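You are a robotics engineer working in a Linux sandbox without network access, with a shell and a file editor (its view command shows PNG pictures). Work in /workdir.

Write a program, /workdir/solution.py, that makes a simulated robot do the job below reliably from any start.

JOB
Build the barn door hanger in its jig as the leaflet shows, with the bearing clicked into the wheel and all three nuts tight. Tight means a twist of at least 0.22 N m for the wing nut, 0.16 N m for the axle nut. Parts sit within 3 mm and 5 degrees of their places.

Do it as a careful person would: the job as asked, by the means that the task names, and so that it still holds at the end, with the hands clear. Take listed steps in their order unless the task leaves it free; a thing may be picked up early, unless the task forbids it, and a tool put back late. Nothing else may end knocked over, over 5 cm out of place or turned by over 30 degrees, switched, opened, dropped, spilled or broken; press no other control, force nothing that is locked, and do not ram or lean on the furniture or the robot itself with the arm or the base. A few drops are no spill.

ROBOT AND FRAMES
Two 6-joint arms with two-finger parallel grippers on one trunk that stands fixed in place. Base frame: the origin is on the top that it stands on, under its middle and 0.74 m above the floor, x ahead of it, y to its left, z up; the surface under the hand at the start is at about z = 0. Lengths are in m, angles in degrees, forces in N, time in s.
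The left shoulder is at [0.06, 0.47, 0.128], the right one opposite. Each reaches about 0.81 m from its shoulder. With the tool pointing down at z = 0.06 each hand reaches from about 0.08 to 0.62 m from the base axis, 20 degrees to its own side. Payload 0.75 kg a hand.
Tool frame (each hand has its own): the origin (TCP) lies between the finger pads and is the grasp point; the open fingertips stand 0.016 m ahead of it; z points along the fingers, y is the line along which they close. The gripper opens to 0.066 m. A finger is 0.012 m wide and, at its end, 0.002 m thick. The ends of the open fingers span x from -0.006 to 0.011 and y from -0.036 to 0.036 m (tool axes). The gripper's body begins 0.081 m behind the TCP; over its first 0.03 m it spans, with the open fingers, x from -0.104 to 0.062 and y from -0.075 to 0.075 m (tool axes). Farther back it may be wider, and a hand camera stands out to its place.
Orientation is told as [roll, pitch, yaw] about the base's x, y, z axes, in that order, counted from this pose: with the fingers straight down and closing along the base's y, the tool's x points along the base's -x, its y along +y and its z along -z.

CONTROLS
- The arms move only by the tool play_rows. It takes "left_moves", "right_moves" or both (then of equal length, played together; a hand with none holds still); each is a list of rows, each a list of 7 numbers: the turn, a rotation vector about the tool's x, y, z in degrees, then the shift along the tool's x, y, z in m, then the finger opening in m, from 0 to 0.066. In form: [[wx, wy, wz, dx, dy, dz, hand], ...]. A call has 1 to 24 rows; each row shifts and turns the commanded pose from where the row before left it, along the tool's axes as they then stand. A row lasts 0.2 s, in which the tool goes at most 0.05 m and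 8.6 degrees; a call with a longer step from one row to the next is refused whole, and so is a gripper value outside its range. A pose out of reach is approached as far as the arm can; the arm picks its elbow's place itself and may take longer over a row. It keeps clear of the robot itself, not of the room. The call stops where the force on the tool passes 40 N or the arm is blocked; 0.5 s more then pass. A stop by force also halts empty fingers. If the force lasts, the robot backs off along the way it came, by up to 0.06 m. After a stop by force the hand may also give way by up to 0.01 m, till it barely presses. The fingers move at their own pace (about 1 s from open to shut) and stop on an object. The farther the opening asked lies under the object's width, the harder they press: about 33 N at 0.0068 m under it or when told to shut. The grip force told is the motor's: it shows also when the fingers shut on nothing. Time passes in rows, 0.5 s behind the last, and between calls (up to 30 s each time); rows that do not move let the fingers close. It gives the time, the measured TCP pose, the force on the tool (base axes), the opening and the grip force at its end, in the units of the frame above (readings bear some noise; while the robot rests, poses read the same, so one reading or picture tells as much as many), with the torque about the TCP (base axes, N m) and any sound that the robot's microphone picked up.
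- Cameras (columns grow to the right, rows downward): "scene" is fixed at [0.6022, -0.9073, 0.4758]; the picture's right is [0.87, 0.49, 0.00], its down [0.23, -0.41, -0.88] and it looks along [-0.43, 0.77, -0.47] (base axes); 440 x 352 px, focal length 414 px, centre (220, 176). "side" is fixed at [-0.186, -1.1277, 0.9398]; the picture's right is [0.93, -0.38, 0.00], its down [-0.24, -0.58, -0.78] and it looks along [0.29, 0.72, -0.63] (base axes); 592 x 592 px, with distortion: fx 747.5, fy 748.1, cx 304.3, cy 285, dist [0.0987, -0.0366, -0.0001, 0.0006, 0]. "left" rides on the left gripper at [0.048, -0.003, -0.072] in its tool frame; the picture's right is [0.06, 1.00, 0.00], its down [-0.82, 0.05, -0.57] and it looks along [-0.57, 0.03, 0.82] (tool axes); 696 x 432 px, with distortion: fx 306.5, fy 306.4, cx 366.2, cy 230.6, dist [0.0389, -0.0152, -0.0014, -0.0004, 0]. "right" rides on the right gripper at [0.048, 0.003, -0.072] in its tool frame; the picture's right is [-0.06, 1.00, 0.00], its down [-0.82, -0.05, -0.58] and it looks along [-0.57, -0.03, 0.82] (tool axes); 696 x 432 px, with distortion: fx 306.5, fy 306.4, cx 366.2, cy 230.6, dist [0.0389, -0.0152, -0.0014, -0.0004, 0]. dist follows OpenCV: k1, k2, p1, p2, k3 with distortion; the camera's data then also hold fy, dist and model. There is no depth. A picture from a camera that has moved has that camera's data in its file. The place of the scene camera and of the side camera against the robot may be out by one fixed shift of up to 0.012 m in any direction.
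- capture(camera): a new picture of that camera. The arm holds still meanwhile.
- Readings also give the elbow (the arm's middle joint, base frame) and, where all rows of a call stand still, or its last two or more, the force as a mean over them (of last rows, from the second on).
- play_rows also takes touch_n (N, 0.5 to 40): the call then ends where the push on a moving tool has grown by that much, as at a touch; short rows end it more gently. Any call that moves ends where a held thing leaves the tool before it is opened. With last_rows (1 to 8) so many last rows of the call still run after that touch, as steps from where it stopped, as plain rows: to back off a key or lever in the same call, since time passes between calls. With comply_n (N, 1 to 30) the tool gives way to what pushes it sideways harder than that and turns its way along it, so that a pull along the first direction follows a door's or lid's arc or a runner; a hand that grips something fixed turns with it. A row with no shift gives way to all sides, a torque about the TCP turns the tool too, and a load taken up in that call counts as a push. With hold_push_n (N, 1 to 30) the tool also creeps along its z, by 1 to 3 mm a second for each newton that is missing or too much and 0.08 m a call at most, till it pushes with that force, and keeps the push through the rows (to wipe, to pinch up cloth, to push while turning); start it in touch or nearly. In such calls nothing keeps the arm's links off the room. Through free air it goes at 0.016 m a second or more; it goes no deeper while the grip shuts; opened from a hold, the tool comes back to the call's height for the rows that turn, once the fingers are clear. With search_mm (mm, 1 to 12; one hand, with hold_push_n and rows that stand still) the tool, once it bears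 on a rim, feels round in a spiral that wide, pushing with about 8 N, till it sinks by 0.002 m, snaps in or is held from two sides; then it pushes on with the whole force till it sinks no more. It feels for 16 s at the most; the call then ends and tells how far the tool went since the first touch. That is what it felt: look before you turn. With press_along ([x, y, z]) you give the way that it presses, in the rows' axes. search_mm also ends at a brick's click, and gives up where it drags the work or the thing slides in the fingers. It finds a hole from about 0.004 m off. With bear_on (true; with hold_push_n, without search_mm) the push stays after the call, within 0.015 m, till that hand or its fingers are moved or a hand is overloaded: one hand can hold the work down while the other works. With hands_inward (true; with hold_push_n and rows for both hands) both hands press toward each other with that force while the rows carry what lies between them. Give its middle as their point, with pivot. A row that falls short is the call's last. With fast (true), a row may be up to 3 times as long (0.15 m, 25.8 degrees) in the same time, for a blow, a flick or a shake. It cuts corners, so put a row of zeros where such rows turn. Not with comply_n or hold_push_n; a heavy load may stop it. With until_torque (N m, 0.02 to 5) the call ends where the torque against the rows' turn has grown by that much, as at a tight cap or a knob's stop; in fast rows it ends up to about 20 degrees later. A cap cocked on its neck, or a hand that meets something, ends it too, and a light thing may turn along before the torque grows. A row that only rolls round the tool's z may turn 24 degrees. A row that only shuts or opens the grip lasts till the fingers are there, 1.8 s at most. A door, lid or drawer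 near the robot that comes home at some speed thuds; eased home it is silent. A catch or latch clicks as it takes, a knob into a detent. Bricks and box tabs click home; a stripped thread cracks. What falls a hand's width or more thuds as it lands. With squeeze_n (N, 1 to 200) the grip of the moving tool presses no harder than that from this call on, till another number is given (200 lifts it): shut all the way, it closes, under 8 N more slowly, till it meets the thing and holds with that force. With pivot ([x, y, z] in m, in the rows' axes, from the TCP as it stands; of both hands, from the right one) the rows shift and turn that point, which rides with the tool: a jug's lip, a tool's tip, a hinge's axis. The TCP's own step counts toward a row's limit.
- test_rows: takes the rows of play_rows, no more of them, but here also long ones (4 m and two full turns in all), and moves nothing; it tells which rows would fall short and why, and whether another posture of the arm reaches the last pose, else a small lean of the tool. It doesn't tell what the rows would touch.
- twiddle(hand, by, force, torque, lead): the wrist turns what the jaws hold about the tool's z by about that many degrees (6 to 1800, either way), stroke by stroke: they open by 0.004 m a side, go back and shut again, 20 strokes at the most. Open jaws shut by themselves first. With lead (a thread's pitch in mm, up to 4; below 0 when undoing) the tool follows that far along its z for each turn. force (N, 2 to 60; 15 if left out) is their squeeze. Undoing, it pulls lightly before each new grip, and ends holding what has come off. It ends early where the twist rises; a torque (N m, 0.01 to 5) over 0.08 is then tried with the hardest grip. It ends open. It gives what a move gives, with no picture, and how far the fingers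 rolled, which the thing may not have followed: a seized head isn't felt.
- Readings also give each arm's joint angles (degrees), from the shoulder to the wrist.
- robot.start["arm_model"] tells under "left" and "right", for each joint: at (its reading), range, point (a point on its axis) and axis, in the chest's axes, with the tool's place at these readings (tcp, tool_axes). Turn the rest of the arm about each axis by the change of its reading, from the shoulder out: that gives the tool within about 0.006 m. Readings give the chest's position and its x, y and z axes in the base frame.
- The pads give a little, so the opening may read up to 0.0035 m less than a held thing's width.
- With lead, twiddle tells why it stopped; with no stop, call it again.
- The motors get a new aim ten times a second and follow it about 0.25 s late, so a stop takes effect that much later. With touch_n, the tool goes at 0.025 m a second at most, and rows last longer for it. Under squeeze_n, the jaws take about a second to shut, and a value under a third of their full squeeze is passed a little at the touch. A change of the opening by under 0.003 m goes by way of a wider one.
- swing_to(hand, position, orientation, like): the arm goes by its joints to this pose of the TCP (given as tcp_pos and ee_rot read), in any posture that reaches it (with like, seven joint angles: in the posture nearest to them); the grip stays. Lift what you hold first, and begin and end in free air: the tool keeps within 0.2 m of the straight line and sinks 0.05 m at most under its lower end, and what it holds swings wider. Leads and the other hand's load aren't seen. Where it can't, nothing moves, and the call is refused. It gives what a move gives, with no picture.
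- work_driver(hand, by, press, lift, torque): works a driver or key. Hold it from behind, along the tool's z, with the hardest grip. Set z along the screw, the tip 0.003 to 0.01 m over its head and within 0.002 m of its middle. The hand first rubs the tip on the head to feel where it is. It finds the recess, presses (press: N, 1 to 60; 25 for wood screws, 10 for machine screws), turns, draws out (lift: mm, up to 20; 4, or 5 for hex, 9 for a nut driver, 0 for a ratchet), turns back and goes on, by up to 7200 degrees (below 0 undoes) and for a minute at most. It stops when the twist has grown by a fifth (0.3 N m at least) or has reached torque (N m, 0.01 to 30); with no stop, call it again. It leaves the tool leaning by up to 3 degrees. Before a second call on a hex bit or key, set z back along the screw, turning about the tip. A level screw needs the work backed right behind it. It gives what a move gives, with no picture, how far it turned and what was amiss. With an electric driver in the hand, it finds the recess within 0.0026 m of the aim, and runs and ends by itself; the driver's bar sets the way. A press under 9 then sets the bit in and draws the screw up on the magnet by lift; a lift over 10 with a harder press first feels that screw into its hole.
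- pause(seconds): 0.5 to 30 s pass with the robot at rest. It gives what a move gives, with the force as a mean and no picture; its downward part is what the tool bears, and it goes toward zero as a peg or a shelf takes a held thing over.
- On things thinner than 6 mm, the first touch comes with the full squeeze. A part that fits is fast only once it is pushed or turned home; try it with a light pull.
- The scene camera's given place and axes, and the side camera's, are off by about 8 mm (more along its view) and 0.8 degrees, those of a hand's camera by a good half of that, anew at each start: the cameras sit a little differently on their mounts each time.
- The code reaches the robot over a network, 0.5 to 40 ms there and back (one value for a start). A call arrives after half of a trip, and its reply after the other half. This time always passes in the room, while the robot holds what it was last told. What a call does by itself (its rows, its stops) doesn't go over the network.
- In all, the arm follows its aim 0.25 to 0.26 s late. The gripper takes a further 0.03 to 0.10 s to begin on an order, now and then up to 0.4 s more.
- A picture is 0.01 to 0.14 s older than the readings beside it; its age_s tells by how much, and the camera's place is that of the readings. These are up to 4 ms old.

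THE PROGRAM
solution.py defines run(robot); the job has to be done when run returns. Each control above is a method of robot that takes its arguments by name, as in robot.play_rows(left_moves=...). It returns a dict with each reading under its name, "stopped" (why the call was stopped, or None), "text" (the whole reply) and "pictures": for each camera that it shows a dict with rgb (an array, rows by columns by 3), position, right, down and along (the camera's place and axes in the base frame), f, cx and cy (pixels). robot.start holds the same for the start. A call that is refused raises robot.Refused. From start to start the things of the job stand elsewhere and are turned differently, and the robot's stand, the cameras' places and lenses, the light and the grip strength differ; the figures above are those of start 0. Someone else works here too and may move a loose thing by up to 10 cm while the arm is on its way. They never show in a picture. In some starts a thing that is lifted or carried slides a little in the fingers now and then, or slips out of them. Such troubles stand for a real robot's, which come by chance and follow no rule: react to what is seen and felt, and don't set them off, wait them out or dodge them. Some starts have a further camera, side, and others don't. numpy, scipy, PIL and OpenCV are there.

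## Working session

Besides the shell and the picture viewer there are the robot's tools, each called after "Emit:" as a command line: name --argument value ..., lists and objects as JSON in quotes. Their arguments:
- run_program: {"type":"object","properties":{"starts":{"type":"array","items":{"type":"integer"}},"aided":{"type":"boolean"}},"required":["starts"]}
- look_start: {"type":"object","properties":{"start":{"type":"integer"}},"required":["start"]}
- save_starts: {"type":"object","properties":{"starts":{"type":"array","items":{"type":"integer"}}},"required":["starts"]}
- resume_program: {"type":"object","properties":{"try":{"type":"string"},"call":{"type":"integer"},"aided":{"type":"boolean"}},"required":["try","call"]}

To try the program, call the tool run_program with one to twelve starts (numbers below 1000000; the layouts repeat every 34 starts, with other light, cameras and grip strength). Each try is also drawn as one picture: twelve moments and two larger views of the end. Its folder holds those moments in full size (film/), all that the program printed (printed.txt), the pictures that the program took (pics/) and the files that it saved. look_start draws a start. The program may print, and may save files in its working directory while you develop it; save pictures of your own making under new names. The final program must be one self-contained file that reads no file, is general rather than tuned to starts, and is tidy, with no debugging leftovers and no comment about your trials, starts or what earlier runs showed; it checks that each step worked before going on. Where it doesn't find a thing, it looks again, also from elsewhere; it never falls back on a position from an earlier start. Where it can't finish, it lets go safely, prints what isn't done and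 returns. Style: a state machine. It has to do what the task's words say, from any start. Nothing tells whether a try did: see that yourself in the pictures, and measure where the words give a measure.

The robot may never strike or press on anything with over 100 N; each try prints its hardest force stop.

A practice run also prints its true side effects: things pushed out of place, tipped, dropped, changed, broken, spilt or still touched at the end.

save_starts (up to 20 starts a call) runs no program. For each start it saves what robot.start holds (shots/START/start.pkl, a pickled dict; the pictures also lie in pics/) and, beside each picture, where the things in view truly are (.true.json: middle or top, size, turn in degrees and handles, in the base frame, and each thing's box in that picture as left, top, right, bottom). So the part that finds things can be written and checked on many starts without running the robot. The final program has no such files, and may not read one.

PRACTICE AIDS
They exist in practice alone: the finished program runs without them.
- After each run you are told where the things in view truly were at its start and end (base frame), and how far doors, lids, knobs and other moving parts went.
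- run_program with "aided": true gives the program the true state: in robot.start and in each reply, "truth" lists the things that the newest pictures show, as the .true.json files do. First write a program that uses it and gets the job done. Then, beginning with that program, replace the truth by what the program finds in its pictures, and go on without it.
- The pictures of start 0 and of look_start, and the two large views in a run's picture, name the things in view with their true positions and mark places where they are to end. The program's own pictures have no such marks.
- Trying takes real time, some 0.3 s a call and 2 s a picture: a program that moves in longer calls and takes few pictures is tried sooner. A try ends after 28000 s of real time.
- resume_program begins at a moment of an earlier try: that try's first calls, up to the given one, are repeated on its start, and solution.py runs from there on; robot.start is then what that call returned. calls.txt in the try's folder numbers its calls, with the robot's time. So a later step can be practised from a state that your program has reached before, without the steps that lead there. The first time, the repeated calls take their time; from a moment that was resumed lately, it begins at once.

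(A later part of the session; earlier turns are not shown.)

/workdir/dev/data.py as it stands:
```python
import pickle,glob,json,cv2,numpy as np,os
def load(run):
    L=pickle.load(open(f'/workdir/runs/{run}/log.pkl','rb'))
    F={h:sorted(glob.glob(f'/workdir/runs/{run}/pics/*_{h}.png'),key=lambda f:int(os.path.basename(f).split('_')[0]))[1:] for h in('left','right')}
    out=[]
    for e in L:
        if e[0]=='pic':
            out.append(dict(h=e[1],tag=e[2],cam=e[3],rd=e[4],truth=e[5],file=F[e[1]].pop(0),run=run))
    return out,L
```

```bash
cd /workdir && sed -n 300,560p src/70_job.py; cat dev/build.py dev/h.py dev/g.py dev/drop.py dev/rep.py dev/sm.sh dev/lg.sh; cat dev/resume.txt dev/drop.txt
```

```text
        if not self.holding():
            raise Trouble(f"the {kind.name} has slipped")
        found = refine_held(view, kind, arm.pose, self.hold)
        if found.support > 0.3:
            self.hold = inv(arm.pose) @ found.pose
        view.hide_solid(carry(arm.pose @ self.hold, kind.solid()))
        return view

    def relay(self):
        arm, kind = self.arm, self.step.kind
        plan = self.first_allowed(relays(self.room, arm, self.step, self.hold),
                                  lambda option: [shift(z=25 * MM) @ option.pose, option.pose])
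        if plan is None:
            raise Hopeless("there is no place to set it down")
        self.travel(arm, shift(z=25 * MM) @ plan.pose)
        if not arm.sink(plan.pose[:3, 3] - [0, 0, 3 * MM], load=3):
            arm.ease()
        self.room.parts.append(Part(kind, levelled(arm.pose @ self.hold, 0)))
        self.hold = None
        arm.set_grip(opening_round(arm.opening))
        arm.rise(HOVER)
        return State.CHOOSE

    # Mounting it

    def aim(self):
        arm, step = self.arm, self.step

        def poses_of(option):
            rolled = [option.pose @ spin(roll) for roll in np.linspace(0, option.stroke, 1 + int(option.stroke * 1.5))]
            return [option.outlook] + rolled

        self.plan = self.first_allowed(mounts(self.room, arm, step, self.hold), poses_of)
        if self.plan is None or (self.plan.cost > RELAY_COST and not self.visits[State.RELAY]):
            return State.RELAY
        self.travel(arm, self.plan.outlook)
        jig = sight_studs(self.measure_hold(), self.room.jig, step, self.done)
        if jig is None:
            raise Trouble("the stud does not show")
        self.place = levelled(jig @ shift(step.x, 0, step.top), step.top)
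        turn = 0 if step.kind is STILE else yaw_of(inv(self.place) @ self.plan.pose @ self.hold)
        self.plan.pose = self.place @ spin(turn) @ inv(self.hold)
        arm.move(shift(z=17 * MM) @ self.plan.pose)
        arm.move(shift(z=11 * MM) @ self.plan.pose)
        return State.INSERT

    def underside(self):
        return (self.arm.pose @ self.hold)[2, 3]

    def insert(self):
        arm, step = self.arm, self.step
        arm.sink(self.plan.pose[:3, 3] - [0, 0, 5 * MM], gently=8 * MM)
        if self.underside() > step.top - 3.5 * MM:
            down = arm.pose[:3, :3].T @ [0, 0, -1]
            arm.play([arm.shift_row()] * 2, hold_push_n=8, search_mm=4, press_along=down.tolist())
        if self.underside() > step.top - 3.5 * MM or apart(arm.pose @ self.hold, self.place) > 6 * MM:
            arm.rise(step.top + 20 * MM - self.underside())
            return State.RELAY if self.visits[State.INSERT] % 3 == 0 else State.AIM
        self.on_stud, self.turns, self.tight = True, 0.0, False
        return self.lower()

    def lower(self):
        arm, step = self.arm, self.step
        goal = arm.pose[:3, 3] + [0, 0, step.let_go - self.underside()]
        if step.lead:
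            if arm.push < 8:
                arm.sink(goal, stride=1.3 * MM, steer=0.3 * MM)
            return State.SCREW
        if not arm.sink(goal, stride=6 * MM, load=8, steer=0.4 * MM):
            arm.ease()
        return State.RELEASE

    def roll(self, angle, each=22.5 * DEG, **options):
        """Turns the held nut down its thread; tells whether its twist has stopped that."""
        arm, count = self.arm, int(np.ceil(angle / each - 0.01))
        row = [0, 0, angle / count / DEG, 0, 0, self.step.lead * angle / count / (2 * np.pi), arm.grip]
        before = arm.joints[5]
        stopped = arm.play([row] * count, **options)
        self.turns += (arm.joints[5] - before) / TURN
        if stopped and "torque" not in stopped and "blocked" not in stopped:
            raise Trouble(stopped)
        return bool(stopped)

    def rolled(self):
        """How far the wrist has come from the outset of its stroke."""
        return self.arm.joints[5] - self.arm.joints_for(self.plan.pose)[5]

    def roll_back(self, underside, most=np.inf):
        """Lets go of the nut, rolls the wrist back and takes hold again at the nut's height."""
        arm, kind = self.arm, self.step.kind
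        period = np.pi if kind is WING_NUT else 30 * DEG
        angle = min(most, int((self.rolled() + 5 * DEG) / period) * period)
        arm.grip = 2 * kind.radius + 10 * MM
        count = max(1, int(np.ceil(angle / (22.5 * DEG) - 0.01)))
        arm.play_through([arm.shift_row()] + [[0, 0, -angle / count / DEG, 0, 0, 0, arm.grip]] * count)
        tips = max(self.step.seat + kind.tip, underside + 0.5 * MM)
        arm.settle(np.r_[self.place[:2, 3] - kind.ahead * arm.pose[:2, 0], tips + FINGERTIP], np.array([1.4, 2.2, 2]) * MM)
        arm.relax()
        arm.set_grip(0)
        if not self.holding():
            raise Trouble(f"the fingers closed to {arm.opening / MM:.0f} mm, not on the {kind.name}")

    def screw(self):
        """Runs the nut down, stroke by stroke, till its twist rises on the seat."""
        arm, step = self.arm, self.step
        end = self.plan.stroke - (20 * DEG if step.kind is WING_NUT else 0)
        first, before = self.underside(), self.turns
        for _ in range(int(10 * TURN / min(end, np.pi))):
            if self.roll(max(end - self.rolled(), 10 * DEG), until_torque=0.15) and self.turns > FEWEST_TURNS:
                return State.TIGHTEN
            if apart(arm.pose, self.place) > 9 * MM or self.turns > before + 8:
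                break
            if self.turns < before + 1.1 * end / TURN:
                arm.ease(3.5 * MM)
            self.roll_back(first - step.lead * (self.turns - before))
        raise Trouble(f"the {step.name} does not run down")

    def tighten(self):
        step, stroke = self.step, self.plan.stroke
        for _ in range(3):
            if self.rolled() > stroke - 45 * DEG:
                self.roll_back(step.seat, np.pi)
            self.tight = self.roll(np.clip(stroke - self.rolled(), 10 * DEG, 60 * DEG), 3 * DEG, until_torque=step.twist)
            if self.tight:
                break
        return State.RELEASE

    def release(self):
        arm, step = self.arm, self.step
        self.hold = None
        arm.set_grip(opening_round(step.kind.width))
        arm.rise(step.top + FINGERTIP + 14 * MM - arm.pose[2, 3])
        self.on_stud = False
        return State.CHECK

    def check(self):
        arm, step = self.arm, self.step
        arm.grip = OPEN
        upright = shift(z=12 * MM) @ arm.from_polar(*arm.polar(arm.pose)[:4]) @ shift(20 * MM)
        as_it_is = shift(z=12 * MM) @ arm.pose @ shift(20 * MM)
        self.travel(arm, upright if awkwardness(self.room, arm, upright) < 1.5 else as_it_is)
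        view = arm.look()
        jig = sight_studs(view, self.room.jig, step, self.done + [step])
        jig = self.room.jig if jig is None else jig
        found = find_on_stud(view, jig, step)
        if found is None:
            self.lost_at = carry(jig, [step.x, 0, 0])
            return State.SEARCH
        height = min((inv(jig) @ found)[2, 3], step.top - 3 * MM)
        self.place = levelled(jig @ shift(step.x, 0, step.top), step.top)
        self.part = Part(step.kind, levelled(found, height))
        high = height > step.seat + 4 * MM
        if step.kind is BEARING and "snap" not in arm.heard:
            stuck = height > step.seat + 9 * MM or (high and self.visits[State.CLICK] > self.visits[State.REGRIP])
            return State.REGRIP if stuck else State.CLICK
        if not self.tight if step.lead else high:
            return State.REGRIP
        print(f"{step.name}: done")
        self.done.append(step)
        self.turns = 0.0
        self.visits.clear()
        self.room.phantoms.clear()
        self.room.misses.clear()
        return State.CHOOSE

    def plan_upright(self):
        """Chooses a pose for the empty hand, upright over the part on its stud."""
        part = Part(self.step.kind, self.room.jig)
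        holds = [inv(grasp_pose(part, turn, 0)) @ part.pose for turn in (0, np.pi)]
        self.plan = self.first_allowed([option for arm in sorted(self.arms, key=lambda one: one is not self.arm)
                                        for option in ranked(option for hold in holds
                                                             for option in mounts(self.room, arm, self.step, hold))[:6]])
        if self.plan is None:
            raise Hopeless("no hand gets over its stud")

    def come_over_stud(self, tool):
        over = shift(z=self.step.top + FINGERTIP + 8 * MM - tool[2, 3]) @ tool
        self.travel(self.arm, shift(z=8 * MM) @ over)
        self.arm.move(over)
        self.on_stud = True

    def click(self):
        """Presses the bearing down with both fingertips, one on each side of the axle."""
        self.plan_upright()
        arm, step = self.arm, self.step
        tool = (make_pose(self.part.pose[:3, 3] * [1, 1, 0], self.plan.pose[:3, :3])
                @ shift(-3.5 * MM, 0, -step.seat - step.kind.height - FINGERTIP))
        arm.grip = 24 * MM
        self.come_over_stud(tool)
        arm.sink(tool[:3, 3] + [0, 0, 9 * MM])
        arm.sink(tool[:3, 3] - [0, 0, 5 * MM], stride=1.5 * MM, load=4 + 6 * self.visits[State.CLICK], steer=0.3 * MM)
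        arm.rise(step.top + FINGERTIP + 14 * MM - arm.pose[2, 3])
        self.on_stud = False
        return State.CHECK

    def regrip(self):
        """Takes hold of a part on its stud to bring it down, or, if that has not helped, to begin with it anew."""
        self.plan_upright()
        arm, step, part = self.arm, self.step, self.part
        turn = yaw_of(inv(part.pose) @ self.plan.pose @ FINGERS_DOWN)
        if step.kind in (STILE, WING_NUT):
            turn = np.pi * np.floor(turn / np.pi + 0.1)
        tool = grasp_pose(part, turn, 0)
        arm.grip = opening_round(step.kind.width)
        self.come_over_stud(tool)
        if not arm.sink(tool[:3, 3]):
            arm.ease()
        self.close_on(part.pose)
        if step.lead or self.visits[State.REGRIP] % 2:
            return self.lower()
        arm.rise(step.top + 20 * MM - self.underside())
        self.on_stud = False
        return State.RELAY

    # When things go wrong, and the end

    def recover(self):
        arm = self.arm
        arm.play([arm.shift_row()])
        if self.on_stud:
            return State.RELEASE
        if self.holding():
            arm.rise(20 * MM)
            return self.onward()
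        lost = self.hold is not None
        self.hold, self.tight, self.lost_at = None, False, arm.pose[:3, 3]
        arm.set_grip(max(arm.grip, opening_round(arm.opening) * (arm.grip == 0)))
        arm.rise(min(HOVER, 0.11 - arm.pose[2, 3]))
        if not self.calibration:
            return State.SURVEY
        if lost:
            return State.CHECK if apart(arm.pose, self.room.jig @ shift(self.step.x)) < 40 * MM else State.SEARCH
        return State.CHOOSE

    def finish(self):
        try:
            if self.hold is not None and not self.on_stud:
                self.relay()
            elif self.on_stud:
                self.release()
            self.park(self.arm)
        except (Trouble, Hopeless, self.robot.Refused) as trouble:
            print(f"finish: {trouble}")
        missing = [step.name for step in self.to_do]
        print("not done: " + ", ".join(missing) if missing else "the hanger is built")
        return State.DONE


def run(robot):
    Job(robot).run()
"""build.py [extra files...] : joins src/*.py (+ extras from dev/) into solution.py ; also writes dev/sol.py (src only)"""
import glob,sys
S='\n\n\n'.join(open(f).read().strip('\n') for f in sorted(glob.glob('/workdir/src/*.py')))+'\n'
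open('/workdir/dev/sol.py','w').write(S)
if sys.argv[1:]!=['lib']:
    open('/workdir/solution.py','w').write(S+''.join('\n\n'+open('/workdir/dev/'+f).read() for f in sys.argv[1:]))
import pickle,os,sys,time,traceback
np.set_printoptions(precision=2,suppress=True,linewidth=200)
LOGF=open('log.txt','a',buffering=1)
N=[0];TRUTH={};PICS=[];MOVES=[]
def note(*a): print(N[0],'#',*[f'{x:.4g}' if isinstance(x,float) else x for x in a],file=LOGF)
def mm(T): return np.r_[T[:3,3]*1e3]
def st(T): return to_step(T)*np.r_[[1e3]*3,[1/DEG]*3]
class Spy:
    def __init__(s,r):
        s.r=r;s.start=r.start;s.Refused=r.Refused;s.see(r.start)
    def __getstate__(s): return {}
    def __setstate__(s,d): pass
    def see(s,R):
        T={}
        for t in R.get('truth') or []: T.setdefault(t['name'],[]).append(t)
        TRUTH.update(T)
    def __getattr__(s,name):
        if name.startswith('_'): raise AttributeError(name)
        def call(**k):
            N[0]+=1
            R=getattr(s.r,name)(**k)
            f=sys._getframe(1);W=[]
            while f and f.f_code.co_name not in('run','main','w'): W.append(f.f_code.co_name);f=f.f_back
            W='<'.join([w for w in W if w not in('play','follow','play_through')][:3])
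            h=k.get('hand') or k.get('camera') or ('left' if 'left_moves' in k else 'right')
            if name=='capture':
                s.see(R);p=dict(R['pictures'][h]);p.pop('rgb');PICS.append((N[0],h,p,s.__dict__.get('last')));return R
            ex={a:b for a,b in R.items() if not a.startswith(('left_','right_','chest','text','truth','clock','pictures','stops so','stopped in')) and 'allow' not in a and b}
            ex={a:str(b).replace('the force on the tool changed by as much as was asked; the commanded pose now lies on the row\'s line, as far along as the tool got','TOUCH') for a,b in ex.items()}
            o={a:b for a,b in k.items() if not a.endswith('moves') and a!='hand'}
            if 'clock' in R:
                s.last={a:b for a,b in R.items() if a not in('text','truth','pictures')}
                MOVES.append((N[0],name,k,s.last,R['stopped']))
                g=lambda n:np.array(R[f'{h}_{n}']);j=lambda v,p:' '.join(f'{x:.{p}f}' for x in v)
                print(N[0],f"{R['clock']:.0f}s",h[0],W,name if name!='play_rows' else len(k[h+'_moves']),'|',j(g('tcp_pos')*1e3,1),'|',j(g('ee_rot'),1),'|F',j(g('contact_force'),0),'|T %.2f'%g('wrist_torque')[2],'|g %.1f %.0f'%(g('opening')*1e3,g('finger_force')),o or '',ex or '',file=LOGF)
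            else: print(N[0],W,name,R['text'][:200].replace('\n',' '),file=LOGF)
            return R
        return call
def show(v,*items,tag=''):
    sc=2;im=cv2.resize(v.rgb[...,::-1],None,fx=sc,fy=sc,interpolation=cv2.INTER_CUBIC)
    for f in items:
        for u,s,k in zip(v.project(carry(f.pose,f.outline[:,:3])),f.shown,f.found):
            if s: cv2.circle(im,tuple(int(x) for x in ((u+.5)*sc-.5)*16),14,(0,255,0) if k else (0,0,255),-1,shift=4)
    os.makedirs('ov',exist_ok=True);cv2.imwrite(f'ov/{N[0]:04d}{tag}.jpg',im)
def true_pose(name,i=0):
    t=TRUTH[name][i];return shift(*t['centre'][:2],t['foot_top_z'][0])@spin(t['yaw']*DEG)
def tell(*names):
    for n in names:
        for t in TRUTH.get(n,[]): note('TRUE',n,t['centre'],t['foot_top_z'],'yaw',t['yaw'],'tilt',t['tilt'])
def save(job,tag):
    os.makedirs('ck',exist_ok=True);pickle.dump((job,TRUTH),open(f'ck/{N[0]}.pkl','wb'));note('CHECKPOINT',tag)
def restore(robot,run,n):
    job,T=pickle.load(open(f'/workdir/runs/{run}/ck/{n}.pkl','rb'));TRUTH.update(T);N[0]=n;job.robot=robot
    for a in job.arms: a.robot=robot
    return job
START=int(os.getcwd().split('start')[-1].split('_')[0]) if 'start' in os.getcwd() else -1
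def kind_named(n): return [k for k in KINDS if k.name==n][0]
Kind.__reduce__=lambda k:(kind_named,(k.name,))
def run(robot):
    sys.modules.setdefault(__name__,type(sys)(__name__)).__dict__.update(globals())
    try: main(Spy(robot))
    except Exception: traceback.print_exc(file=LOGF);traceback.print_exc(limit=-2)
    finally: pickle.dump(PICS,open('pics.pkl','wb'));pickle.dump(MOVES,open('moves.pkl','wb'))
# hooks round the real Job: logging, overlays, checkpoints, resume
TAKEN=[];JOB=[None];CUR=[None,[],0];STATE=['']
def flush():
    if CUR[0] is not None and CUR[1]:
        n=N[0];N[0]=CUR[2];show(CUR[0],*CUR[1][-3:]);N[0]=n
    CUR[0]=None;CUR[1]=[]
_look=Arm.look
def look(self):
    flush();v=_look(self);j=JOB[0];CUR[:]=[v,[],N[0]]
    TAKEN.append(dict(n=N[0],side=self.side,state=STATE[0],step=len(j.done),pose=v.pose,tool=self.pose,told=self.told,joints=v.joints,errors=self.errors,mount=self.mount,opening=self.opening,jig=j.room.jig,hold=j.hold,part=j.part and j.part.pose,truth=dict(TRUTH),bench=self.bench))
    return v
Arm.look=look
_fit=fit
def fit(view,outline,pose,*a,**k):
    f=_fit(view,outline,pose,*a,**k);w=sys._getframe(1).f_code.co_name
    if w=='fit_jig' and a[-1]!=(5,3,2,2) or w=='fit_mount': return f
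    if view is CUR[0]:
        CUR[1].append(f)
    if view is CUR[0] or w=='fit_jig': note('fit',w,'sup %.2f n %d'%(f.support,f.shown.sum()),st(inv(pose)@f.pose))
    return f
def true_jig():
    J=true_pose('hanger strap');J[2,3]=0;return J
def hook(name):
    m=getattr(Job,name)
    def w(self,*a):
        if sys._getframe(1).f_code.co_name=='run':
            STATE[0]=name;vs=self.views;self.views=vs if name in('calibrate',) else []
            for v in vs: v.blurred=(None,None)
            os.makedirs('ck',exist_ok=True);f=f'ck/{N[0]}.pkl'
            if not os.path.exists(f): pickle.dump((self,TRUTH,name),open(f,'wb'))
            self.views=vs
            note('STATE',name.upper(),self.step.name if len(self.done)<8 else '', 'cpu %.0f'%time.process_time())
        try: r=m(self,*a)
        except Exception as e: note('EXC',repr(e));raise
        if name in('choose','aim','pick_toppled') and self.plan and len(self.done)<8: note('plan',self.plan.arm.side,'cost %.2f'%self.plan.cost,self.plan.arm.polar(self.plan.pose)/[DEG,MM,MM,DEG,DEG,DEG],'stroke %.0f'%(self.plan.stroke/DEG))
        if name=='calibrate' and self.calibration:
            note('cal',self.calibration.solve(),*[a.errors/np.r_[[DEG]*8,MM] for a in self.arms])
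            if 'hanger strap' in TRUTH: note('gauge',st(inv(true_jig())@self.room.jig))
        if name=='take_stock' or name=='search': note('parts',*[f'{p.kind.name}{np.round(mm(p.pose))}' for p in self.room.parts])
        if name in('grasp','aim') and self.hold is not None: note('hold',mm(self.hold),'under %.1f'%(self.underside()*1e3),'yaw %.1f'%(yaw_of(self.hold)/DEG))
        if name=='insert': note('under %.1f'%(self.underside()*1e3),'off',mm(self.arm.pose@self.hold)-mm(self.place))
        if name=='check' and self.part: note('height %.1f'%mm(self.part.pose)[2])
        if name in('check','grasp') and self.part: tell(self.part.kind.name)
        return r
    setattr(Job,name,w)
for s_ in State:
    if s_ is not State.DONE: hook(s_.name.lower())
def step_no(i): return STEPS[i]
Step.__reduce__=lambda k:(step_no,(STEPS.index(k),))
def main(robot):
    try:
        if robot.start['clock']>0:
            r,n=open('/workdir/dev/resume.txt').read().split()[:2];job,T,name=pickle.load(open(f'/workdir/runs/{r}/ck/{n}.pkl','rb'));TRUTH.update(T);N[0]=int(n);job.robot=robot
            for a in job.arms: a.robot=robot
            JOB[0]=job;globals().get('experiment',lambda j,s:j.run(s))(job,State[name.upper()])
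        else:
            JOB[0]=Job(robot);JOB[0].run()
    finally: flush();pickle.dump(TAKEN,open('looks.pkl','wb'))
# practice only: lets go of parts on the way, to exercise the recovery
import json
DROPPED=set();_travel=Job.travel
def travel(self,arm,goal):
    i=STEPS.index(self.step)
    if self.hold is not None and STATE[0]=='aim' and i not in DROPPED and i in json.load(open('/workdir/dev/drop.txt')):
        DROPPED.add(i);rng=np.random.default_rng(START*10+i);way=self.route(arm,goal);k=int(rng.uniform(0.1,0.85)*len(way))
        rows_=Arm.rows
        def rows(a,poses):
            Arm.rows=rows_;R=rows_(a,poses)
            for r in R[-3:]: r[6]=min(OPEN,a.opening+0.008)
            return R
        Arm.rows=rows;arm.follow(way[:k+2],0.03);note('DROP',self.step.name,mm(arm.pose));arm.set_grip(0)
        raise Trouble('practice drop')
    return _travel(self,arm,goal)
Job.travel=travel
_search=Job.search
def _tell_search(self):
    f=find_parts
    def g(*a): tell(self.step.kind.name);return f(*a)
    return g
_fp=find_parts
def find_parts(views,room,kinds):
    tell(JOB[0].step.kind.name);return _fp(views,room,kinds)
Job.toppled=None
"""rep.py runs... : unusual states and worst figures of each try"""
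import sys,glob,re,collections
for p in sys.argv[1:]:
  for f in sorted(glob.glob(f'/workdir/runs/{p}*/log.txt')):
    L=open(f).read().split('\n');out=[];cur='';step='';F=0;search=0;low=[];cal=''
    seen=collections.Counter()
    for l in L:
        m=re.match(r'(\d+) # STATE (\w+) (.*?) ?cpu',l)
        if m:
            cur,step=m[2],m[3].split(' ')[0][:5];seen[cur,step]+=1
            if cur in('RELAY','SEARCH','REGRIP','RECOVER') or cur in('SURVEY','CLICK','AIM','APPROACH') and seen[cur,step]>1 and not out[-1:]==['']: out.append(f'{cur[:5]}:{step}@{m[1]}')
        if 'search_mm' in l: out.append(f'seek:{step}@{l.split()[0]}')
        if 'out of reach' in l and 'allows' not in l: out.append(f'OOR:{step}@{l.split()[0]}')
        if "'heard'" in l and 'snap' not in l: out.append(f"HEARD@{l.split()[0]}:"+l.split("'heard'")[1][:50])
        m=re.search(r'\|F (\S+) (\S+) (\S+)',l)
        if m and abs(float(m[3]))>abs(F): F=float(m[3]);Fw=f'{cur}:{step}'
        if '# cal ' in l: cal=max(map(float,l.split('[')[1].split(']')[0].split()))
        if 'Traceback' in l: out.append('CRASH')
    print(f.split('/')[-2][3:].replace('_start',''),'cal',cal,'Fz',F,Fw,'|',' '.join(out[:14]))
#!/bin/bash
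awk -v a=${2:-0} -v b=${3:-99999} '$1>=a && $1<=b' /workdir/runs/$1/log.txt | grep " # " | grep -v "fit fit_jig" | sed 's/  */ /g; s/\(fit [a-z_]*\) sup \([0-9.]*\) n.*/\1 \2/; s/fit //; s/refine_held/held/; s/sight_studs/ss/; s/ stroke 0//' | cut -c1-150 | grep -v "${4:-TRUE}" | awk '/STATE/{printf "\n%s %s ",$1,$4;next}{$1="";$2="";printf "%s;",$0}' | sed 's/  */ /g' | cut -c1-420; echo
#!/bin/bash
# lg.sh run from to : raw log between call numbers
awk -v a=$2 -v b=$3 '$1>=a && $1<=b' /workdir/runs/$1/log.txt | sed 's/  */ /g; s/; the commanded pose is now the measured one//; s/, .press_along.: [^]]*]//' | cut -c1-${4:-200}
032_start216 318
[3,4,5,6,7]
```

```bash
cd /workdir && echo '[]' > dev/drop.txt && python3 dev/build.py h.py g.py drop.py && echo "032_start210 304" > dev/resume.txt && dev/sm.sh 032_start210 280 420; ls runs/032_start210/ck | sort -n | tr '\n' ' '
```

```text
 ss 0.87; ss 0.53; fit_on_stud 0.52; height 36.4;
280 CHOOSE plan left cost 0.69 [-89.29 362.56 19. -85.29 0. 0. ];
281 APPROACH refine 0.68;
285 GRASP held 0.69; hold [ 1.77 -0.07 18.7 ] under 38.6 yaw 180.0;
298 AIM DROP inner wing nut [112.32 113.89 73.45]; EXC Trouble('practice drop');
301 RECOVER 
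304 SEARCH parts roller wheel[ 19. -180. 0.] spacer[ 347. -223. 0.] axle nut[ 301. -196. 0.] washer[ 198. -425. 13.] ball bearing[313. -79. 0.];
317 CHOOSE plan left cost 0.43 [-75.67 561.02 69.71 -99.78 0.3 0.74] stroke 220;
318 SURVEY 
374 TAKE_STOCK parts roller wheel[ 18. -180. 0.] spacer[ 347. -224. 0.] axle nut[ 300. -196. 0.] washer[ 198. -425. 13.] ball bearing[313. -79. 0.];
374 CHOOSE plan left cost 0.43 [-75.67 561.02 69.71 -99.78 0.3 0.74] stroke 220;
374 SURVEY 

0.pkl 58.pkl 93.pkl 94.pkl 98.pkl 108.pkl 111.pkl 114.pkl 118.pkl 119.pkl 123.pkl 134.pkl 140.pkl 154.pkl 156.pkl 159.pkl 161.pkl 165.pkl 177.pkl 180.pkl 183.pkl 187.pkl 189.pkl 193.pkl 203.pkl 209.pkl 220.pkl 274.pkl 275.pkl 277.pkl 280.pkl 281.pkl 285.pkl 298.pkl 301.pkl 304.pkl 317.pkl 318.pkl 374.pkl 430.pkl 486.pkl 542.pkl 
```

```bash
cd /workdir && ls runs | tail -30; cat dev/off.py dev/ed.py
```

```text
029_start140
029_start142
029_start147
029_start148
029_start149
029_start151
029_start152
029_start153
030_start148
031_start155
031_start156
031_start157
031_start159
031_start163
031_start165
031_start166
031_start169
031_start180
031_start186
031_start187
031_start198
032_start204
032_start207
032_start210
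032_start216
032_start218
032_start230
033_start216
034_start204
035_start216
"""offline helpers"""
import sys,pickle,glob,json,os,time
sys.path.insert(0,'/workdir/dev')
os.system('python3 /workdir/dev/build.py lib')
from sol import *
import data
np.set_printoptions(precision=2,suppress=True,linewidth=170)
class Fake:
    def __init__(s,n): s.start=pickle.load(open(f'/workdir/shots/{n}/start.pkl','rb'))
def arms_for(n):
    R=Fake(n);A={}
    for h in('left','right'):
        a=A[h]=Arm(R,h);p=R.start['pictures'][h]
        a.mount,_=fit_mount(p,inv(a.told)@camera_pose(p),a.opening)
    return A
def view_of(a,p):
    a.read(p['rd']);v=View(dict(p['cam'],rgb=cv2.imread(p['file'])[...,::-1]),a.pose@a.mount);hide_fingers(v,a.pose,a.opening);v.arm=a;v.joints=a.joints;return v
def draw(v,*items,sc=1):
    im=v.rgb[...,::-1].copy();im[v.free==0]=im[v.free==0]*[1,.7,.7]+[30,0,0]
    im=cv2.resize(im,None,fx=sc,fy=sc,interpolation=cv2.INTER_CUBIC)
    for o,f in items:
        for u,s,k in zip(v.project(carry(f.pose,o[:,:3])),f.shown,f.found):
            if s: cv2.circle(im,tuple(np.int32(((u+.5)*sc-.5)*16)),16 if sc<2 else 16,(0,255,0) if k else (0,0,255),-1,shift=4)
    return im
def sheet(ims,nc,sc=1,name='/workdir/dev/m.png'):
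    H=max(i.shape[0] for i in ims);W=max(i.shape[1] for i in ims);M=np.zeros((-(-len(ims)//nc)*H,nc*W,3),np.uint8)
    for k,i in enumerate(ims): M[k//nc*H:k//nc*H+i.shape[0],k%nc*W:k%nc*W+i.shape[1]]=i
    cv2.imwrite(name,cv2.resize(M,None,fx=sc,fy=sc,interpolation=cv2.INTER_AREA if sc<=1 else cv2.INTER_CUBIC))
def plot(series,title='',W=420,H=260):
    im=np.full((H,W,3),255,np.uint8);S=[np.asarray(y,float) for y in series];lo=min(y.min() for y in S);hi=max(y.max() for y in S)+1e-9
    cols=[(0,0,0),(0,0,255),(0,160,0),(255,0,0),(200,0,200),(0,160,200),(150,150,0)]
    for y,c in zip(S,cols):
        P=np.int32(np.c_[np.linspace(10,W-10,len(y)),H-10-(y-lo)/(hi-lo)*(H-30)]);cv2.polylines(im,[P],False,c,1,cv2.LINE_AA)
        for p in P: cv2.circle(im,tuple(int(x) for x in p),2,c,-1)
    cv2.putText(im,f'{title} [{lo:.2f},{hi:.2f}]',(3,13),0,.45,(0,0,0),1);cv2.rectangle(im,(0,0),(W-1,H-1),(200,200,200));return im
def pics(run):
    P=pickle.load(open(f'/workdir/runs/{run}/pics.pkl','rb'));F={}
    for h in('left','right','side','scene'):
        F[h]=sorted(glob.glob(f'/workdir/runs/{run}/pics/*_{h}.png'),key=lambda f:int(os.path.basename(f).split('_')[0]));F[h]=F[h][len(F[h])-sum(p[1]==h for p in P):]
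    return {n:dict(h=h,cam=c,rd=rd,file=F[h].pop(0)) for n,h,c,rd in P}
class A_: pass
def looks(run,state=None,step=None):
    L=pickle.load(open(f'/workdir/runs/{run}/looks.pkl','rb'));P=pics(run);B={}
    for l in L:
        if l['bench'] is not None: B[l['side']]=l['bench']
    if state!='survey calibrate' and run<'024':
        for a in survey_of(run)[0].arms: B[a.side]=a.bench
    for l in L:
        if (state and l['state'] not in state.split()) or (step is not None and l['step'] not in np.atleast_1d(step)): continue
        p=P[l['n']];v=View(dict(p['cam'],rgb=cv2.imread(p['file'])[...,::-1]),l['pose']);hide_fingers(v,l['tool'],l['opening'])
        v.arm=A_();v.arm.bench=B.get(l['side']);v.arm.side=l['side'];v.arm.mount=l['mount'];v.joints=l['joints'];l['run']=run
        yield l,v
def runs(*pats): return [f.split('/')[-2] for p in pats for f in sorted(glob.glob(f'/workdir/runs/{p}*/looks.pkl'))]
def crop(v,pt,half,*fits,size=300,text=''):
    c=v.project(np.array([pt]))[0];r=half/v.pixel_size(np.array(pt));sc=size/2/r
    M=np.array([[sc,0,size/2-c[0]*sc],[0,sc,size/2-c[1]*sc]]);im=cv2.warpAffine(np.ascontiguousarray(v.rgb[...,::-1]),M,(size,size),flags=cv2.INTER_CUBIC)
    for f in fits:
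        for u,s,k in zip(v.project(carry(f.pose,f.outline[:,:3])),f.shown,f.found):
            if s: cv2.circle(im,tuple(int(x) for x in (M@[*u,1])*16),18,(0,255,0) if k else (0,0,255),-1,shift=4)
    cv2.putText(im,text,(2,12),0,.42,(255,255,0),1);return im
import sol as _sol
class _U(pickle.Unpickler):
    def find_class(s,m,n):
        if n=='kind_named': return lambda nm:[k for k in KINDS if k.name==nm][0]
        if n=='step_no': return lambda i:STEPS[i]
        return getattr(_sol,n) if not m.startswith(('numpy','collections','builtins','copyreg')) and hasattr(_sol,n) else A_ if n=='Spy' else super().find_class(m,n)
def ck(run,n): return _U(open(f'/workdir/runs/{run}/ck/{n}.pkl','rb')).load()
def states(run): return [(int(l.split()[0]),l.split()[3]) for l in open(f'/workdir/runs/{run}/log.txt') if '# STATE' in l]
def true_parts(job,T):
    tp=lambda t:shift(*t['centre'][:2],t['foot_top_z'][0])@spin(t['yaw']*DEG)
    G=job.room.jig@inv(levelled(tp(T['hanger strap'][0]),0))
    return [Part(k,levelled(G@tp(t),RIDGE_TOP if k is WASHER else 0)) for k in KINDS for t in T.get(k.name,[])]
def survey_of(run):
    job,T,_=ck(run,[n for n,s in states(run) if s=='CHOOSE'][0]);A={a.side:a for a in job.arms};V=[]
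    for l,v in looks(run,'survey calibrate'):
        if l['n']<120: v.arm=A[l['side']];v.arm.correct(v);v.state=l['state'];V.append(v)
    for a in job.arms: a.bench=bench_colour([v for v in V if v.arm is a and v.state=='survey'])
    return job,T,V
import glob
class F:
    def __init__(s,p): s.f=glob.glob(f'/workdir/src/{p}*')[0] if p[0].isdigit() else '/workdir/dev/'+p;s.s=open(s.f).read()
    def r(s,a,b,n=1):
        assert s.s.count(a)>=1,('missing',a[:70]);assert n==0 or s.s.count(a)==n,('count',s.s.count(a),a[:70]);s.s=s.s.replace(a,b);return s.w()
    def cut(s,a,b,new):
        i=s.s.index(a);j=s.s.index(b,i+1) if b else len(s.s);s.s=s.s[:i]+new+s.s[j:];return s.w()
    def w(s): open(s.f,'w').write(s.s);return s
```

Emit:
resume_program --try "032_start210" --call 304 --aided true

```text
start 210: the program ran to its end; ended at 691 s after 281 calls; force stops 0; side effects: hanger wing1 on the floor; picture: runs/036_start210/film.png
truly, at the start (base frame, m): door stile middle [0.357, 0.044, 0.01], turned -148.0 degrees; spacer middle [0.345, -0.224, 0.005], turned -21.0 degrees; roller wheel middle [0.015, -0.181, 0.008], turned 63.0 degrees; washer middle [0.195, -0.425, 0.015], turned -90.0 degrees; wing nut middle [0.266, 0.168, 0.01], turned 136.0 degrees; wing nut middle [0.062, 0.106, 0.01], turned 176.0 degrees; ball bearing middle [0.311, -0.08, 0.005], turned 84.0 degrees; axle nut middle [0.298, -0.195, 0.007], turned 109.0 degrees; hanger strap middle [0.195, -0.099, 0.039], turned -90.0 degrees; leaflet middle [0.519, -0.432, 0.133], turned -95.0 degrees
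truly, at the end (base frame, m): door stile middle [0.196, -0.014, 0.026], turned -91.0 degrees; spacer middle [0.345, -0.224, 0.005], turned -21.0 degrees; roller wheel middle [0.015, -0.181, 0.008], turned 63.0 degrees; washer middle [0.195, -0.425, 0.015], turned -90.0 degrees; wing nut middle [0.195, 0.005, 0.046], turned -177.0 degrees; wing nut middle [-0.066, 0.749, -0.732], turned -125.0 degrees; ball bearing middle [0.311, -0.08, 0.005], turned 84.0 degrees; axle nut middle [0.298, -0.195, 0.007], turned 109.0 degrees; leaflet middle [0.519, -0.432, 0.133], turned -95.0 degrees
giving up at the inner wing nut: too many tries to survey
not done: inner wing nut, spacer, roller wheel, ball bearing, washer, axle nut
```

```bash
cd /workdir && echo "032_start230 183" > dev/resume.txt && dev/sm.sh 032_start230 160 260 XX
```

```text
 refine 0.53;
163 GRASP held 0.68; hold [ 0.47 -0.06 18.52] under 38.5 yaw 179.5; TRUE wing nut [0.407, -0.309, 0.01] [0.0, 0.02] yaw -7 tilt 0; TRUE wing nut [0.371, -0.105, 0.048] [0.038, 0.058] yaw 50 tilt 0;
173 AIM DROP outer wing nut [238.61 -77.33 96.91]; EXC Trouble('practice drop');
177 RECOVER 
180 CHECK ss 0.54; ss 0.61; fit_on_stud 0.29; height 0.0; TRUE wing nut [0.407, -0.309, 0.01] [0.0, 0.02] yaw -7 tilt 0; TRUE wing nut [0.253, -0.074, 0.046] [0.036, 0.056] yaw 143 tilt 0;
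183 SEARCH TRUE wing nut [0.407, -0.309, 0.01] [0.0, 0.02] yaw -7 tilt 0; TRUE wing nut [0.253, -0.074, 0.046] [0.036, 0.056] yaw 143 tilt 0; TRUE wing nut [0.407, -0.309, 0.01] [0.0, 0.02] yaw -7 tilt 0; TRUE wing nut [0.253, -0.074, 0.046] [0.036, 0.056] yaw 143 tilt 0; parts roller wheel[ 66. 185. 0.] spacer[-94. 358. 0.] axle nut[-139. 165. 0.] ball bearing[271. 136. 0.] washer[-84. 229. 13.] wing nut[ 406. -3;
191 CHOOSE plan right cost 0.20 [ 24.35 380.62 19. 30.35 0. 0. ];
193 APPROACH refine 0.57;
198 GRASP held 0.54; hold [ 1.21 -0.07 19.02] under 38.3 yaw 179.8; TRUE wing nut [0.407, -0.309, 0.048] [0.038, 0.058] yaw -7 tilt 0; TRUE wing nut [0.253, -0.074, 0.046] [0.036, 0.056] yaw 143 tilt 0;
208 AIM held 0.75; ss 0.75; ss 0.76; plan right cost 0.16 [ 68.17 425.5 70.02 -109.98 -0.31 -0.34] stroke 220; hold [ 1.06 0.02 19.02] under 61.1 yaw -178.9;
215 INSERT under 43.6 off [ 0.18 -0.23 -7.44];
227 SCREW 
```

Emit:
resume_program --try "032_start230" --call 183 --aided true

```text
start 230: the program ran to its end; ended at 550 s after 256 calls; force stops 0; side effects: none; picture: runs/037_start230/film.png
truly, at the start (base frame, m): door stile middle [0.129, -0.188, 0.01], turned 119.0 degrees; spacer middle [-0.092, 0.363, 0.005], turned -141.0 degrees; roller wheel middle [0.066, 0.189, 0.008], turned 145.0 degrees; washer middle [-0.085, 0.233, 0.015], turned 135.0 degrees; wing nut middle [0.407, -0.309, 0.01], turned -7.0 degrees; wing nut middle [0.372, -0.106, 0.01], turned 50.0 degrees; ball bearing middle [0.27, 0.14, 0.005], turned -118.0 degrees; axle nut middle [-0.139, 0.168, 0.007], turned 157.0 degrees; hanger strap middle [0.146, 0.003, 0.039], turned 135.0 degrees
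truly, at the end (base frame, m): door stile middle [0.204, -0.056, 0.026], turned 136.0 degrees; spacer middle [-0.092, 0.363, 0.005], turned -141.0 degrees; roller wheel middle [0.066, 0.189, 0.008], turned 145.0 degrees; washer middle [-0.085, 0.233, 0.015], turned 135.0 degrees; wing nut middle [0.219, -0.071, 0.046], turned 148.0 degrees; wing nut middle [0.283, -0.037, 0.008], turned 133.0 degrees; ball bearing middle [0.27, 0.14, 0.005], turned -118.0 degrees; axle nut middle [-0.139, 0.168, 0.007], turned 157.0 degrees
outer wing nut: done
pick_toppled: the fingers did not get down round the wing nut
pick_toppled: the fingers did not get down round the wing nut
pick_toppled: the fingers did not get down round the wing nut
pick_toppled: the fingers did not get down round the wing nut
pick_toppled: the fingers did not get down round the wing nut
pick_toppled: the fingers did not get down round the wing nut
pick_toppled: the fingers did not get down round the wing nut
pick_toppled: the fingers did not get down round the wing nut
giving up at the inner wing nut: too many tries to pick_toppled
not done: inner wing nut, spacer, roller wheel, ball bearing, washer, axle nut
```

```bash
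cd /workdir && dev/sm.sh 037_start230 183 380 | cut -c1-300; ls runs/037_start230/ov | tr '\n' ' '
```

```text
183 SEARCH fit_toppled 0.30; fit_toppled 0.29; fit_toppled 0.25; fit_toppled 1.00; fit_toppled 0.45; fit_toppled 0.46; fit_toppled 0.39; fit_toppled 0.30; fit_toppled 0.48; parts roller wheel[ 66. 185. 0.] spacer[-94. 358. 0.] axle nut[-139. 165. 0.] ball bearing[271. 136. 0.] washer[-84. 229. 13.] 
191 CHOOSE plan right cost 0.20 [ 24.35 380.62 19. 30.35 0. 0. ];
193 APPROACH refine 0.57;
198 GRASP held 0.51; hold [ 0.53 -0.26 17.97] under 37.4 yaw 177.1;
211 AIM held 0.67; ss 0.77; ss 0.76; plan right cost 0.16 [ 68.12 425.44 68.46 -109.93 0.1 0.16] stroke 220; hold [ 0.77 -0.07 17.46] under 62.4 yaw 178.8;
218 INSERT under 43.3 off [-0. -0.16 -7.72];
228 SCREW 
282 TIGHTEN 
283 RELEASE 
285 CHECK ss 0.65; ss 0.47; fit_on_stud 0.55; height 36.4;
288 CHOOSE plan right cost 14.27 [ 63.98 437.38 55. -78.02 0. 0. ];
289 APPROACH 
292 SEARCH fit_toppled 0.68; fit_toppled 0.55; fit_toppled 0.34; fit_toppled 0.32; fit_toppled 0.23; parts roller wheel[ 66. 185. 0.] spacer[-94. 358. 0.] axle nut[-139. 165. 0.] ball bearing[271. 136. 0.] washer[-84. 229. 13.];
296 CHOOSE plan right cost 14.27 [ 63.98 437.38 55. -78.02 0. 0. ];
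296 PICK_TOPPLED fit_toppled 0.77; EXC Trouble('the fingers did not get down round the wing nut');
308 RECOVER 
311 CHOOSE plan right cost 0.55 [ 62.93 471.33 13.49 -161.06 -11.36 -33.1 ];
311 PICK_TOPPLED fit_toppled 0.80; EXC Trouble('the fingers did not get down round the wing nut');
329 RECOVER 
332 CHOOSE plan right cost 0.55 [ 62.91 471.24 13.49 -161.27 -11.24 -33.15];
332 PICK_TOPPLED fit_toppled 0.82; EXC Trouble('the fingers did not get down round the wing nut');
348 RECOVER 
351 CHOOSE plan right cost 0.55 [ 62.93 471.42 13.49 -160.67 -11.59 -33.03];
351 PICK_TOPPLED fit_toppled 0.41; fit_toppled 0.84; fit_toppled 0.38; EXC Trouble('the fingers did not get down round the wing nut');
362 RECOVER 
365 CHOOSE plan right cost 0.55 [ 62.93 471.09 13.49 -161.3 -11.22 -33.15];
365 PICK_TOPPLED fit_toppled 0.80;

0187.jpg 0191.jpg 0197.jpg 0211.jpg 0216.jpg 0288.jpg 0296.jpg 0300.jpg 0315.jpg 0336.jpg 0355.jpg 0369.jpg 0388.jpg 0408.jpg 0423.jpg 
```

View /workdir/runs/037_start230/film.png

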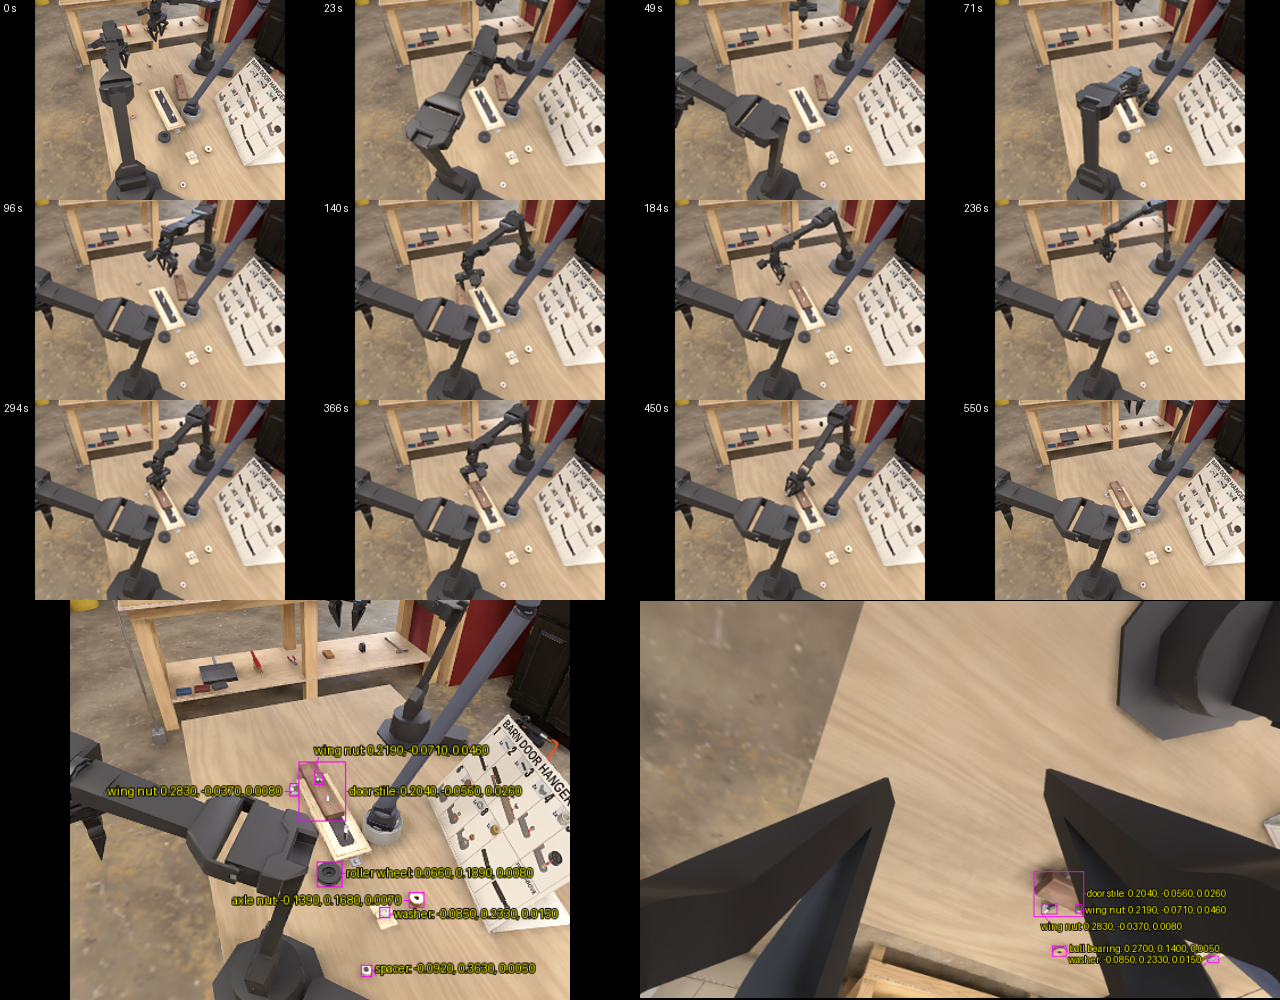

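```bash
cd /workdir && dev/lg.sh 037_start230 296 330 170 | grep -v TRUE
```

```text
296 # fit fit_toppled sup 0.68 n 56 [ 0.1 1.36 -0.38 3. 0. -4.12]
296 # fit fit_toppled sup 0.55 n 56 [-0.05 0.39 0.4 1.94 -1.67 1.87]
296 # fit fit_toppled sup 0.34 n 56 [-0.7 0.25 0.34 -0.35 2.11 0.96]
296 # fit fit_toppled sup 0.32 n 56 [-0.33 0.07 -0.48 0.53 0.25 -1.1 ]
296 # fit fit_toppled sup 0.23 n 56 [ 0.11 0.19 -0.32 -0.42 -1.02 -1.19]
296 # parts roller wheel[ 66. 185. 0.] spacer[-94. 358. 0.] axle nut[-139. 165. 0.] ball bearing[271. 136. 0.] washer[-84. 229. 13.]
296 # STATE CHOOSE inner wing nut cpu 9
296 # plan right cost 14.27 [ 63.98 437.38 55. -78.02 0. 0. ] stroke 0
296 # STATE PICK_TOPPLED inner wing nut cpu 9
297 allows<first_allowed<look_at test_rows every row is in reach
298 374s r travel<travel<look_at 6 | 279.4 -51.7 122.7 | 2.0 -0.5 63.3 |F -6 -9 -2 |T 0.00 |g 66.0 0 
299 375s r look<look<look_at 1 | 279.5 -51.6 122.7 | 2.0 -0.6 63.3 |F -7 -9 -1 |T 0.01 |g 66.0 0 
300 # fit fit_toppled sup 0.77 n 56 [ 0.19 0.77 0.56 3.27 -1.08 -1.65]
301 allows<first_allowed<pick_toppled test_rows every row is in reach
302 381s r travel<travel<pick_toppled 24 | 273.6 -50.4 94.5 | -1.6 34.5 -137.1 |F 4 9 -2 |T -0.14 |g 66.0 0 
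303 382s r travel<travel<pick_toppled 2 | 274.3 -50.5 51.9 | -1.5 34.7 -137.1 |F 0 0 4 |T -0.02 |g 66.0 0 
304 383s r move<take<pick_toppled 1 | 272.9 -50.6 37.1 | -1.6 34.4 -136.8 |F 1 1 3 |T -0.04 |g 52.0 0 
305 384s r nudge<sink<take 1 | 272.6 -49.3 30.0 | -1.6 34.4 -136.3 |F 1 2 4 |T -0.05 |g 52.0 0 
306 384s r nudge<sink<take 1 | 273.2 -47.8 24.9 | -1.6 34.8 -136.1 |F 1 2 7 |T 0.01 |g 52.0 0 
307 385s r nudge<sink<take 1 | 274.9 -46.5 23.5 | -1.5 35.6 -135.6 |F 0 1 9 |T -0.02 |g 51.7 0 
308 386s r ease<take<pick_toppled 1 | 275.0 -46.5 22.8 | -1.2 35.6 -135.1 |F 0 3 3 |T 0.20 |g 52.0 0 
308 # EXC Trouble('the fingers did not get down round the wing nut')
308 # STATE RECOVER inner wing nut cpu 9
309 387s r recover 1 | 275.0 -46.5 22.9 | -1.2 35.6 -135.1 |F 0 2 3 |T 0.26 |g 52.0 0 
310 388s r set_grip<recover 2 | 275.1 -46.5 22.9 | -1.2 35.6 -135.2 |F -0 3 3 |T 0.25 |g 52.0 0 
311 389s r move<rise<recover 4 | 274.3 -49.1 59.1 | -1.4 34.8 -136.2 |F 0 -0 -6 |T 0.02 |g 52.0 0 
311 # STATE CHOOSE inner wing nut cpu 9
311 # plan right cost 0.55 [ 62.93 471.33 13.49 -161.06 -11.36 -33.1 ] stroke 0
311 # STATE PICK_TOPPLED inner wing nut cpu 9
312 allows<first_allowed<look_at test_rows every row is in reach
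313 394s r travel<travel<look_at 24 | 280.1 -49.1 122.5 | 1.9 -0.6 63.3 |F -6 -10 -2 |T 0.11 |g 66.0 0 
314 395s r look<look<look_at 1 | 280.1 -49.0 122.5 | 1.9 -0.7 63.3 |F -5 -9 -1 |T -0.02 |g 66.0 0 
315 # fit fit_toppled sup 0.80 n 56 [ 0.43 1.05 -0.54 3.19 -0.87 -1.3 ]
316 allows<first_allowed<pick_toppled test_rows every row is in reach
317 401s r travel<travel<pick_toppled 24 | 275.3 -52.7 78.6 | -1.8 35.2 -136.6 |F 1 1 4 |T 0.00 |g 66.0 0 
318 402s r travel<travel<pick_toppled 1 | 275.7 -52.6 51.9 | -1.4 34.6 -136.6 |F 2 0 4 |T -0.05 |g 66.0 0 
319 402s r move<take<pick_toppled 1 | 270.1 -48.7 37.4 | -1.4 34.7 -136.4 |F 1 0 4 |T -0.03 |g 52.0 0 
320 403s r nudge<settle<take 1 | 269.5 -49.7 37.0 | -1.0 33.8 -135.6 |F -4 -6 -1 |T 0.03 |g 52.0 0 
321 404s r nudge<settle<take 1 | 272.9 -48.8 38.1 | -1.1 34.0 -135.8 |F -4 -7 1 |T -0.11 |g 52.0 0 
322 404s r nudge<settle<take 1 | 273.3 -47.3 40.6 | -0.9 33.6 -135.6 |F -3 -4 -3 |T 0.02 |g 52.0 0 
323 405s r nudge<settle<take 1 | 274.7 -47.4 40.9 | -1.0 33.7 -135.7 |F 2 6 -3 |T -0.16 |g 52.0 0 
324 406s r nudge<settle<take 1 | 275.0 -49.5 39.5 | -0.8 33.8 -135.9 |F 4 7 -2 |T -0.01 |g 52.0 0 
325 407s r nudge<sink<take 1 | 275.0 -49.9 31.5 | -1.4 34.7 -136.6 |F 2 1 4 |T -0.06 |g 52.0 0 
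326 407s r nudge<sink<take 1 | 274.7 -49.6 24.8 | -1.4 35.1 -136.3 |F 2 1 6 |T -0.01 |g 52.0 0 
327 408s r nudge<sink<take 1 | 275.8 -47.7 23.2 | -1.1 35.7 -135.7 |F 2 0 10 |T 0.01 |g 52.0 1 
328 409s r nudge<sink<take 1 | 276.6 -46.4 22.7 | -1.2 36.4 -135.5 |F 2 2 12 |T 0.00 |g 52.0 1 
329 409s r ease<take<pick_toppled 1 | 276.4 -46.4 22.6 | -1.1 36.4 -135.3 |F 2 3 6 |T 0.07 |g 52.0 1 
329 # EXC Trouble('the fingers did not get down round the wing nut')
329 # STATE RECOVER inner wing nut cpu 10
330 410s r recover 1 | 276.4 -46.4 22.6 | -1.1 36.3 -135.3 |F 3 4 7 |T 0.17 |g 52.0 0 
```

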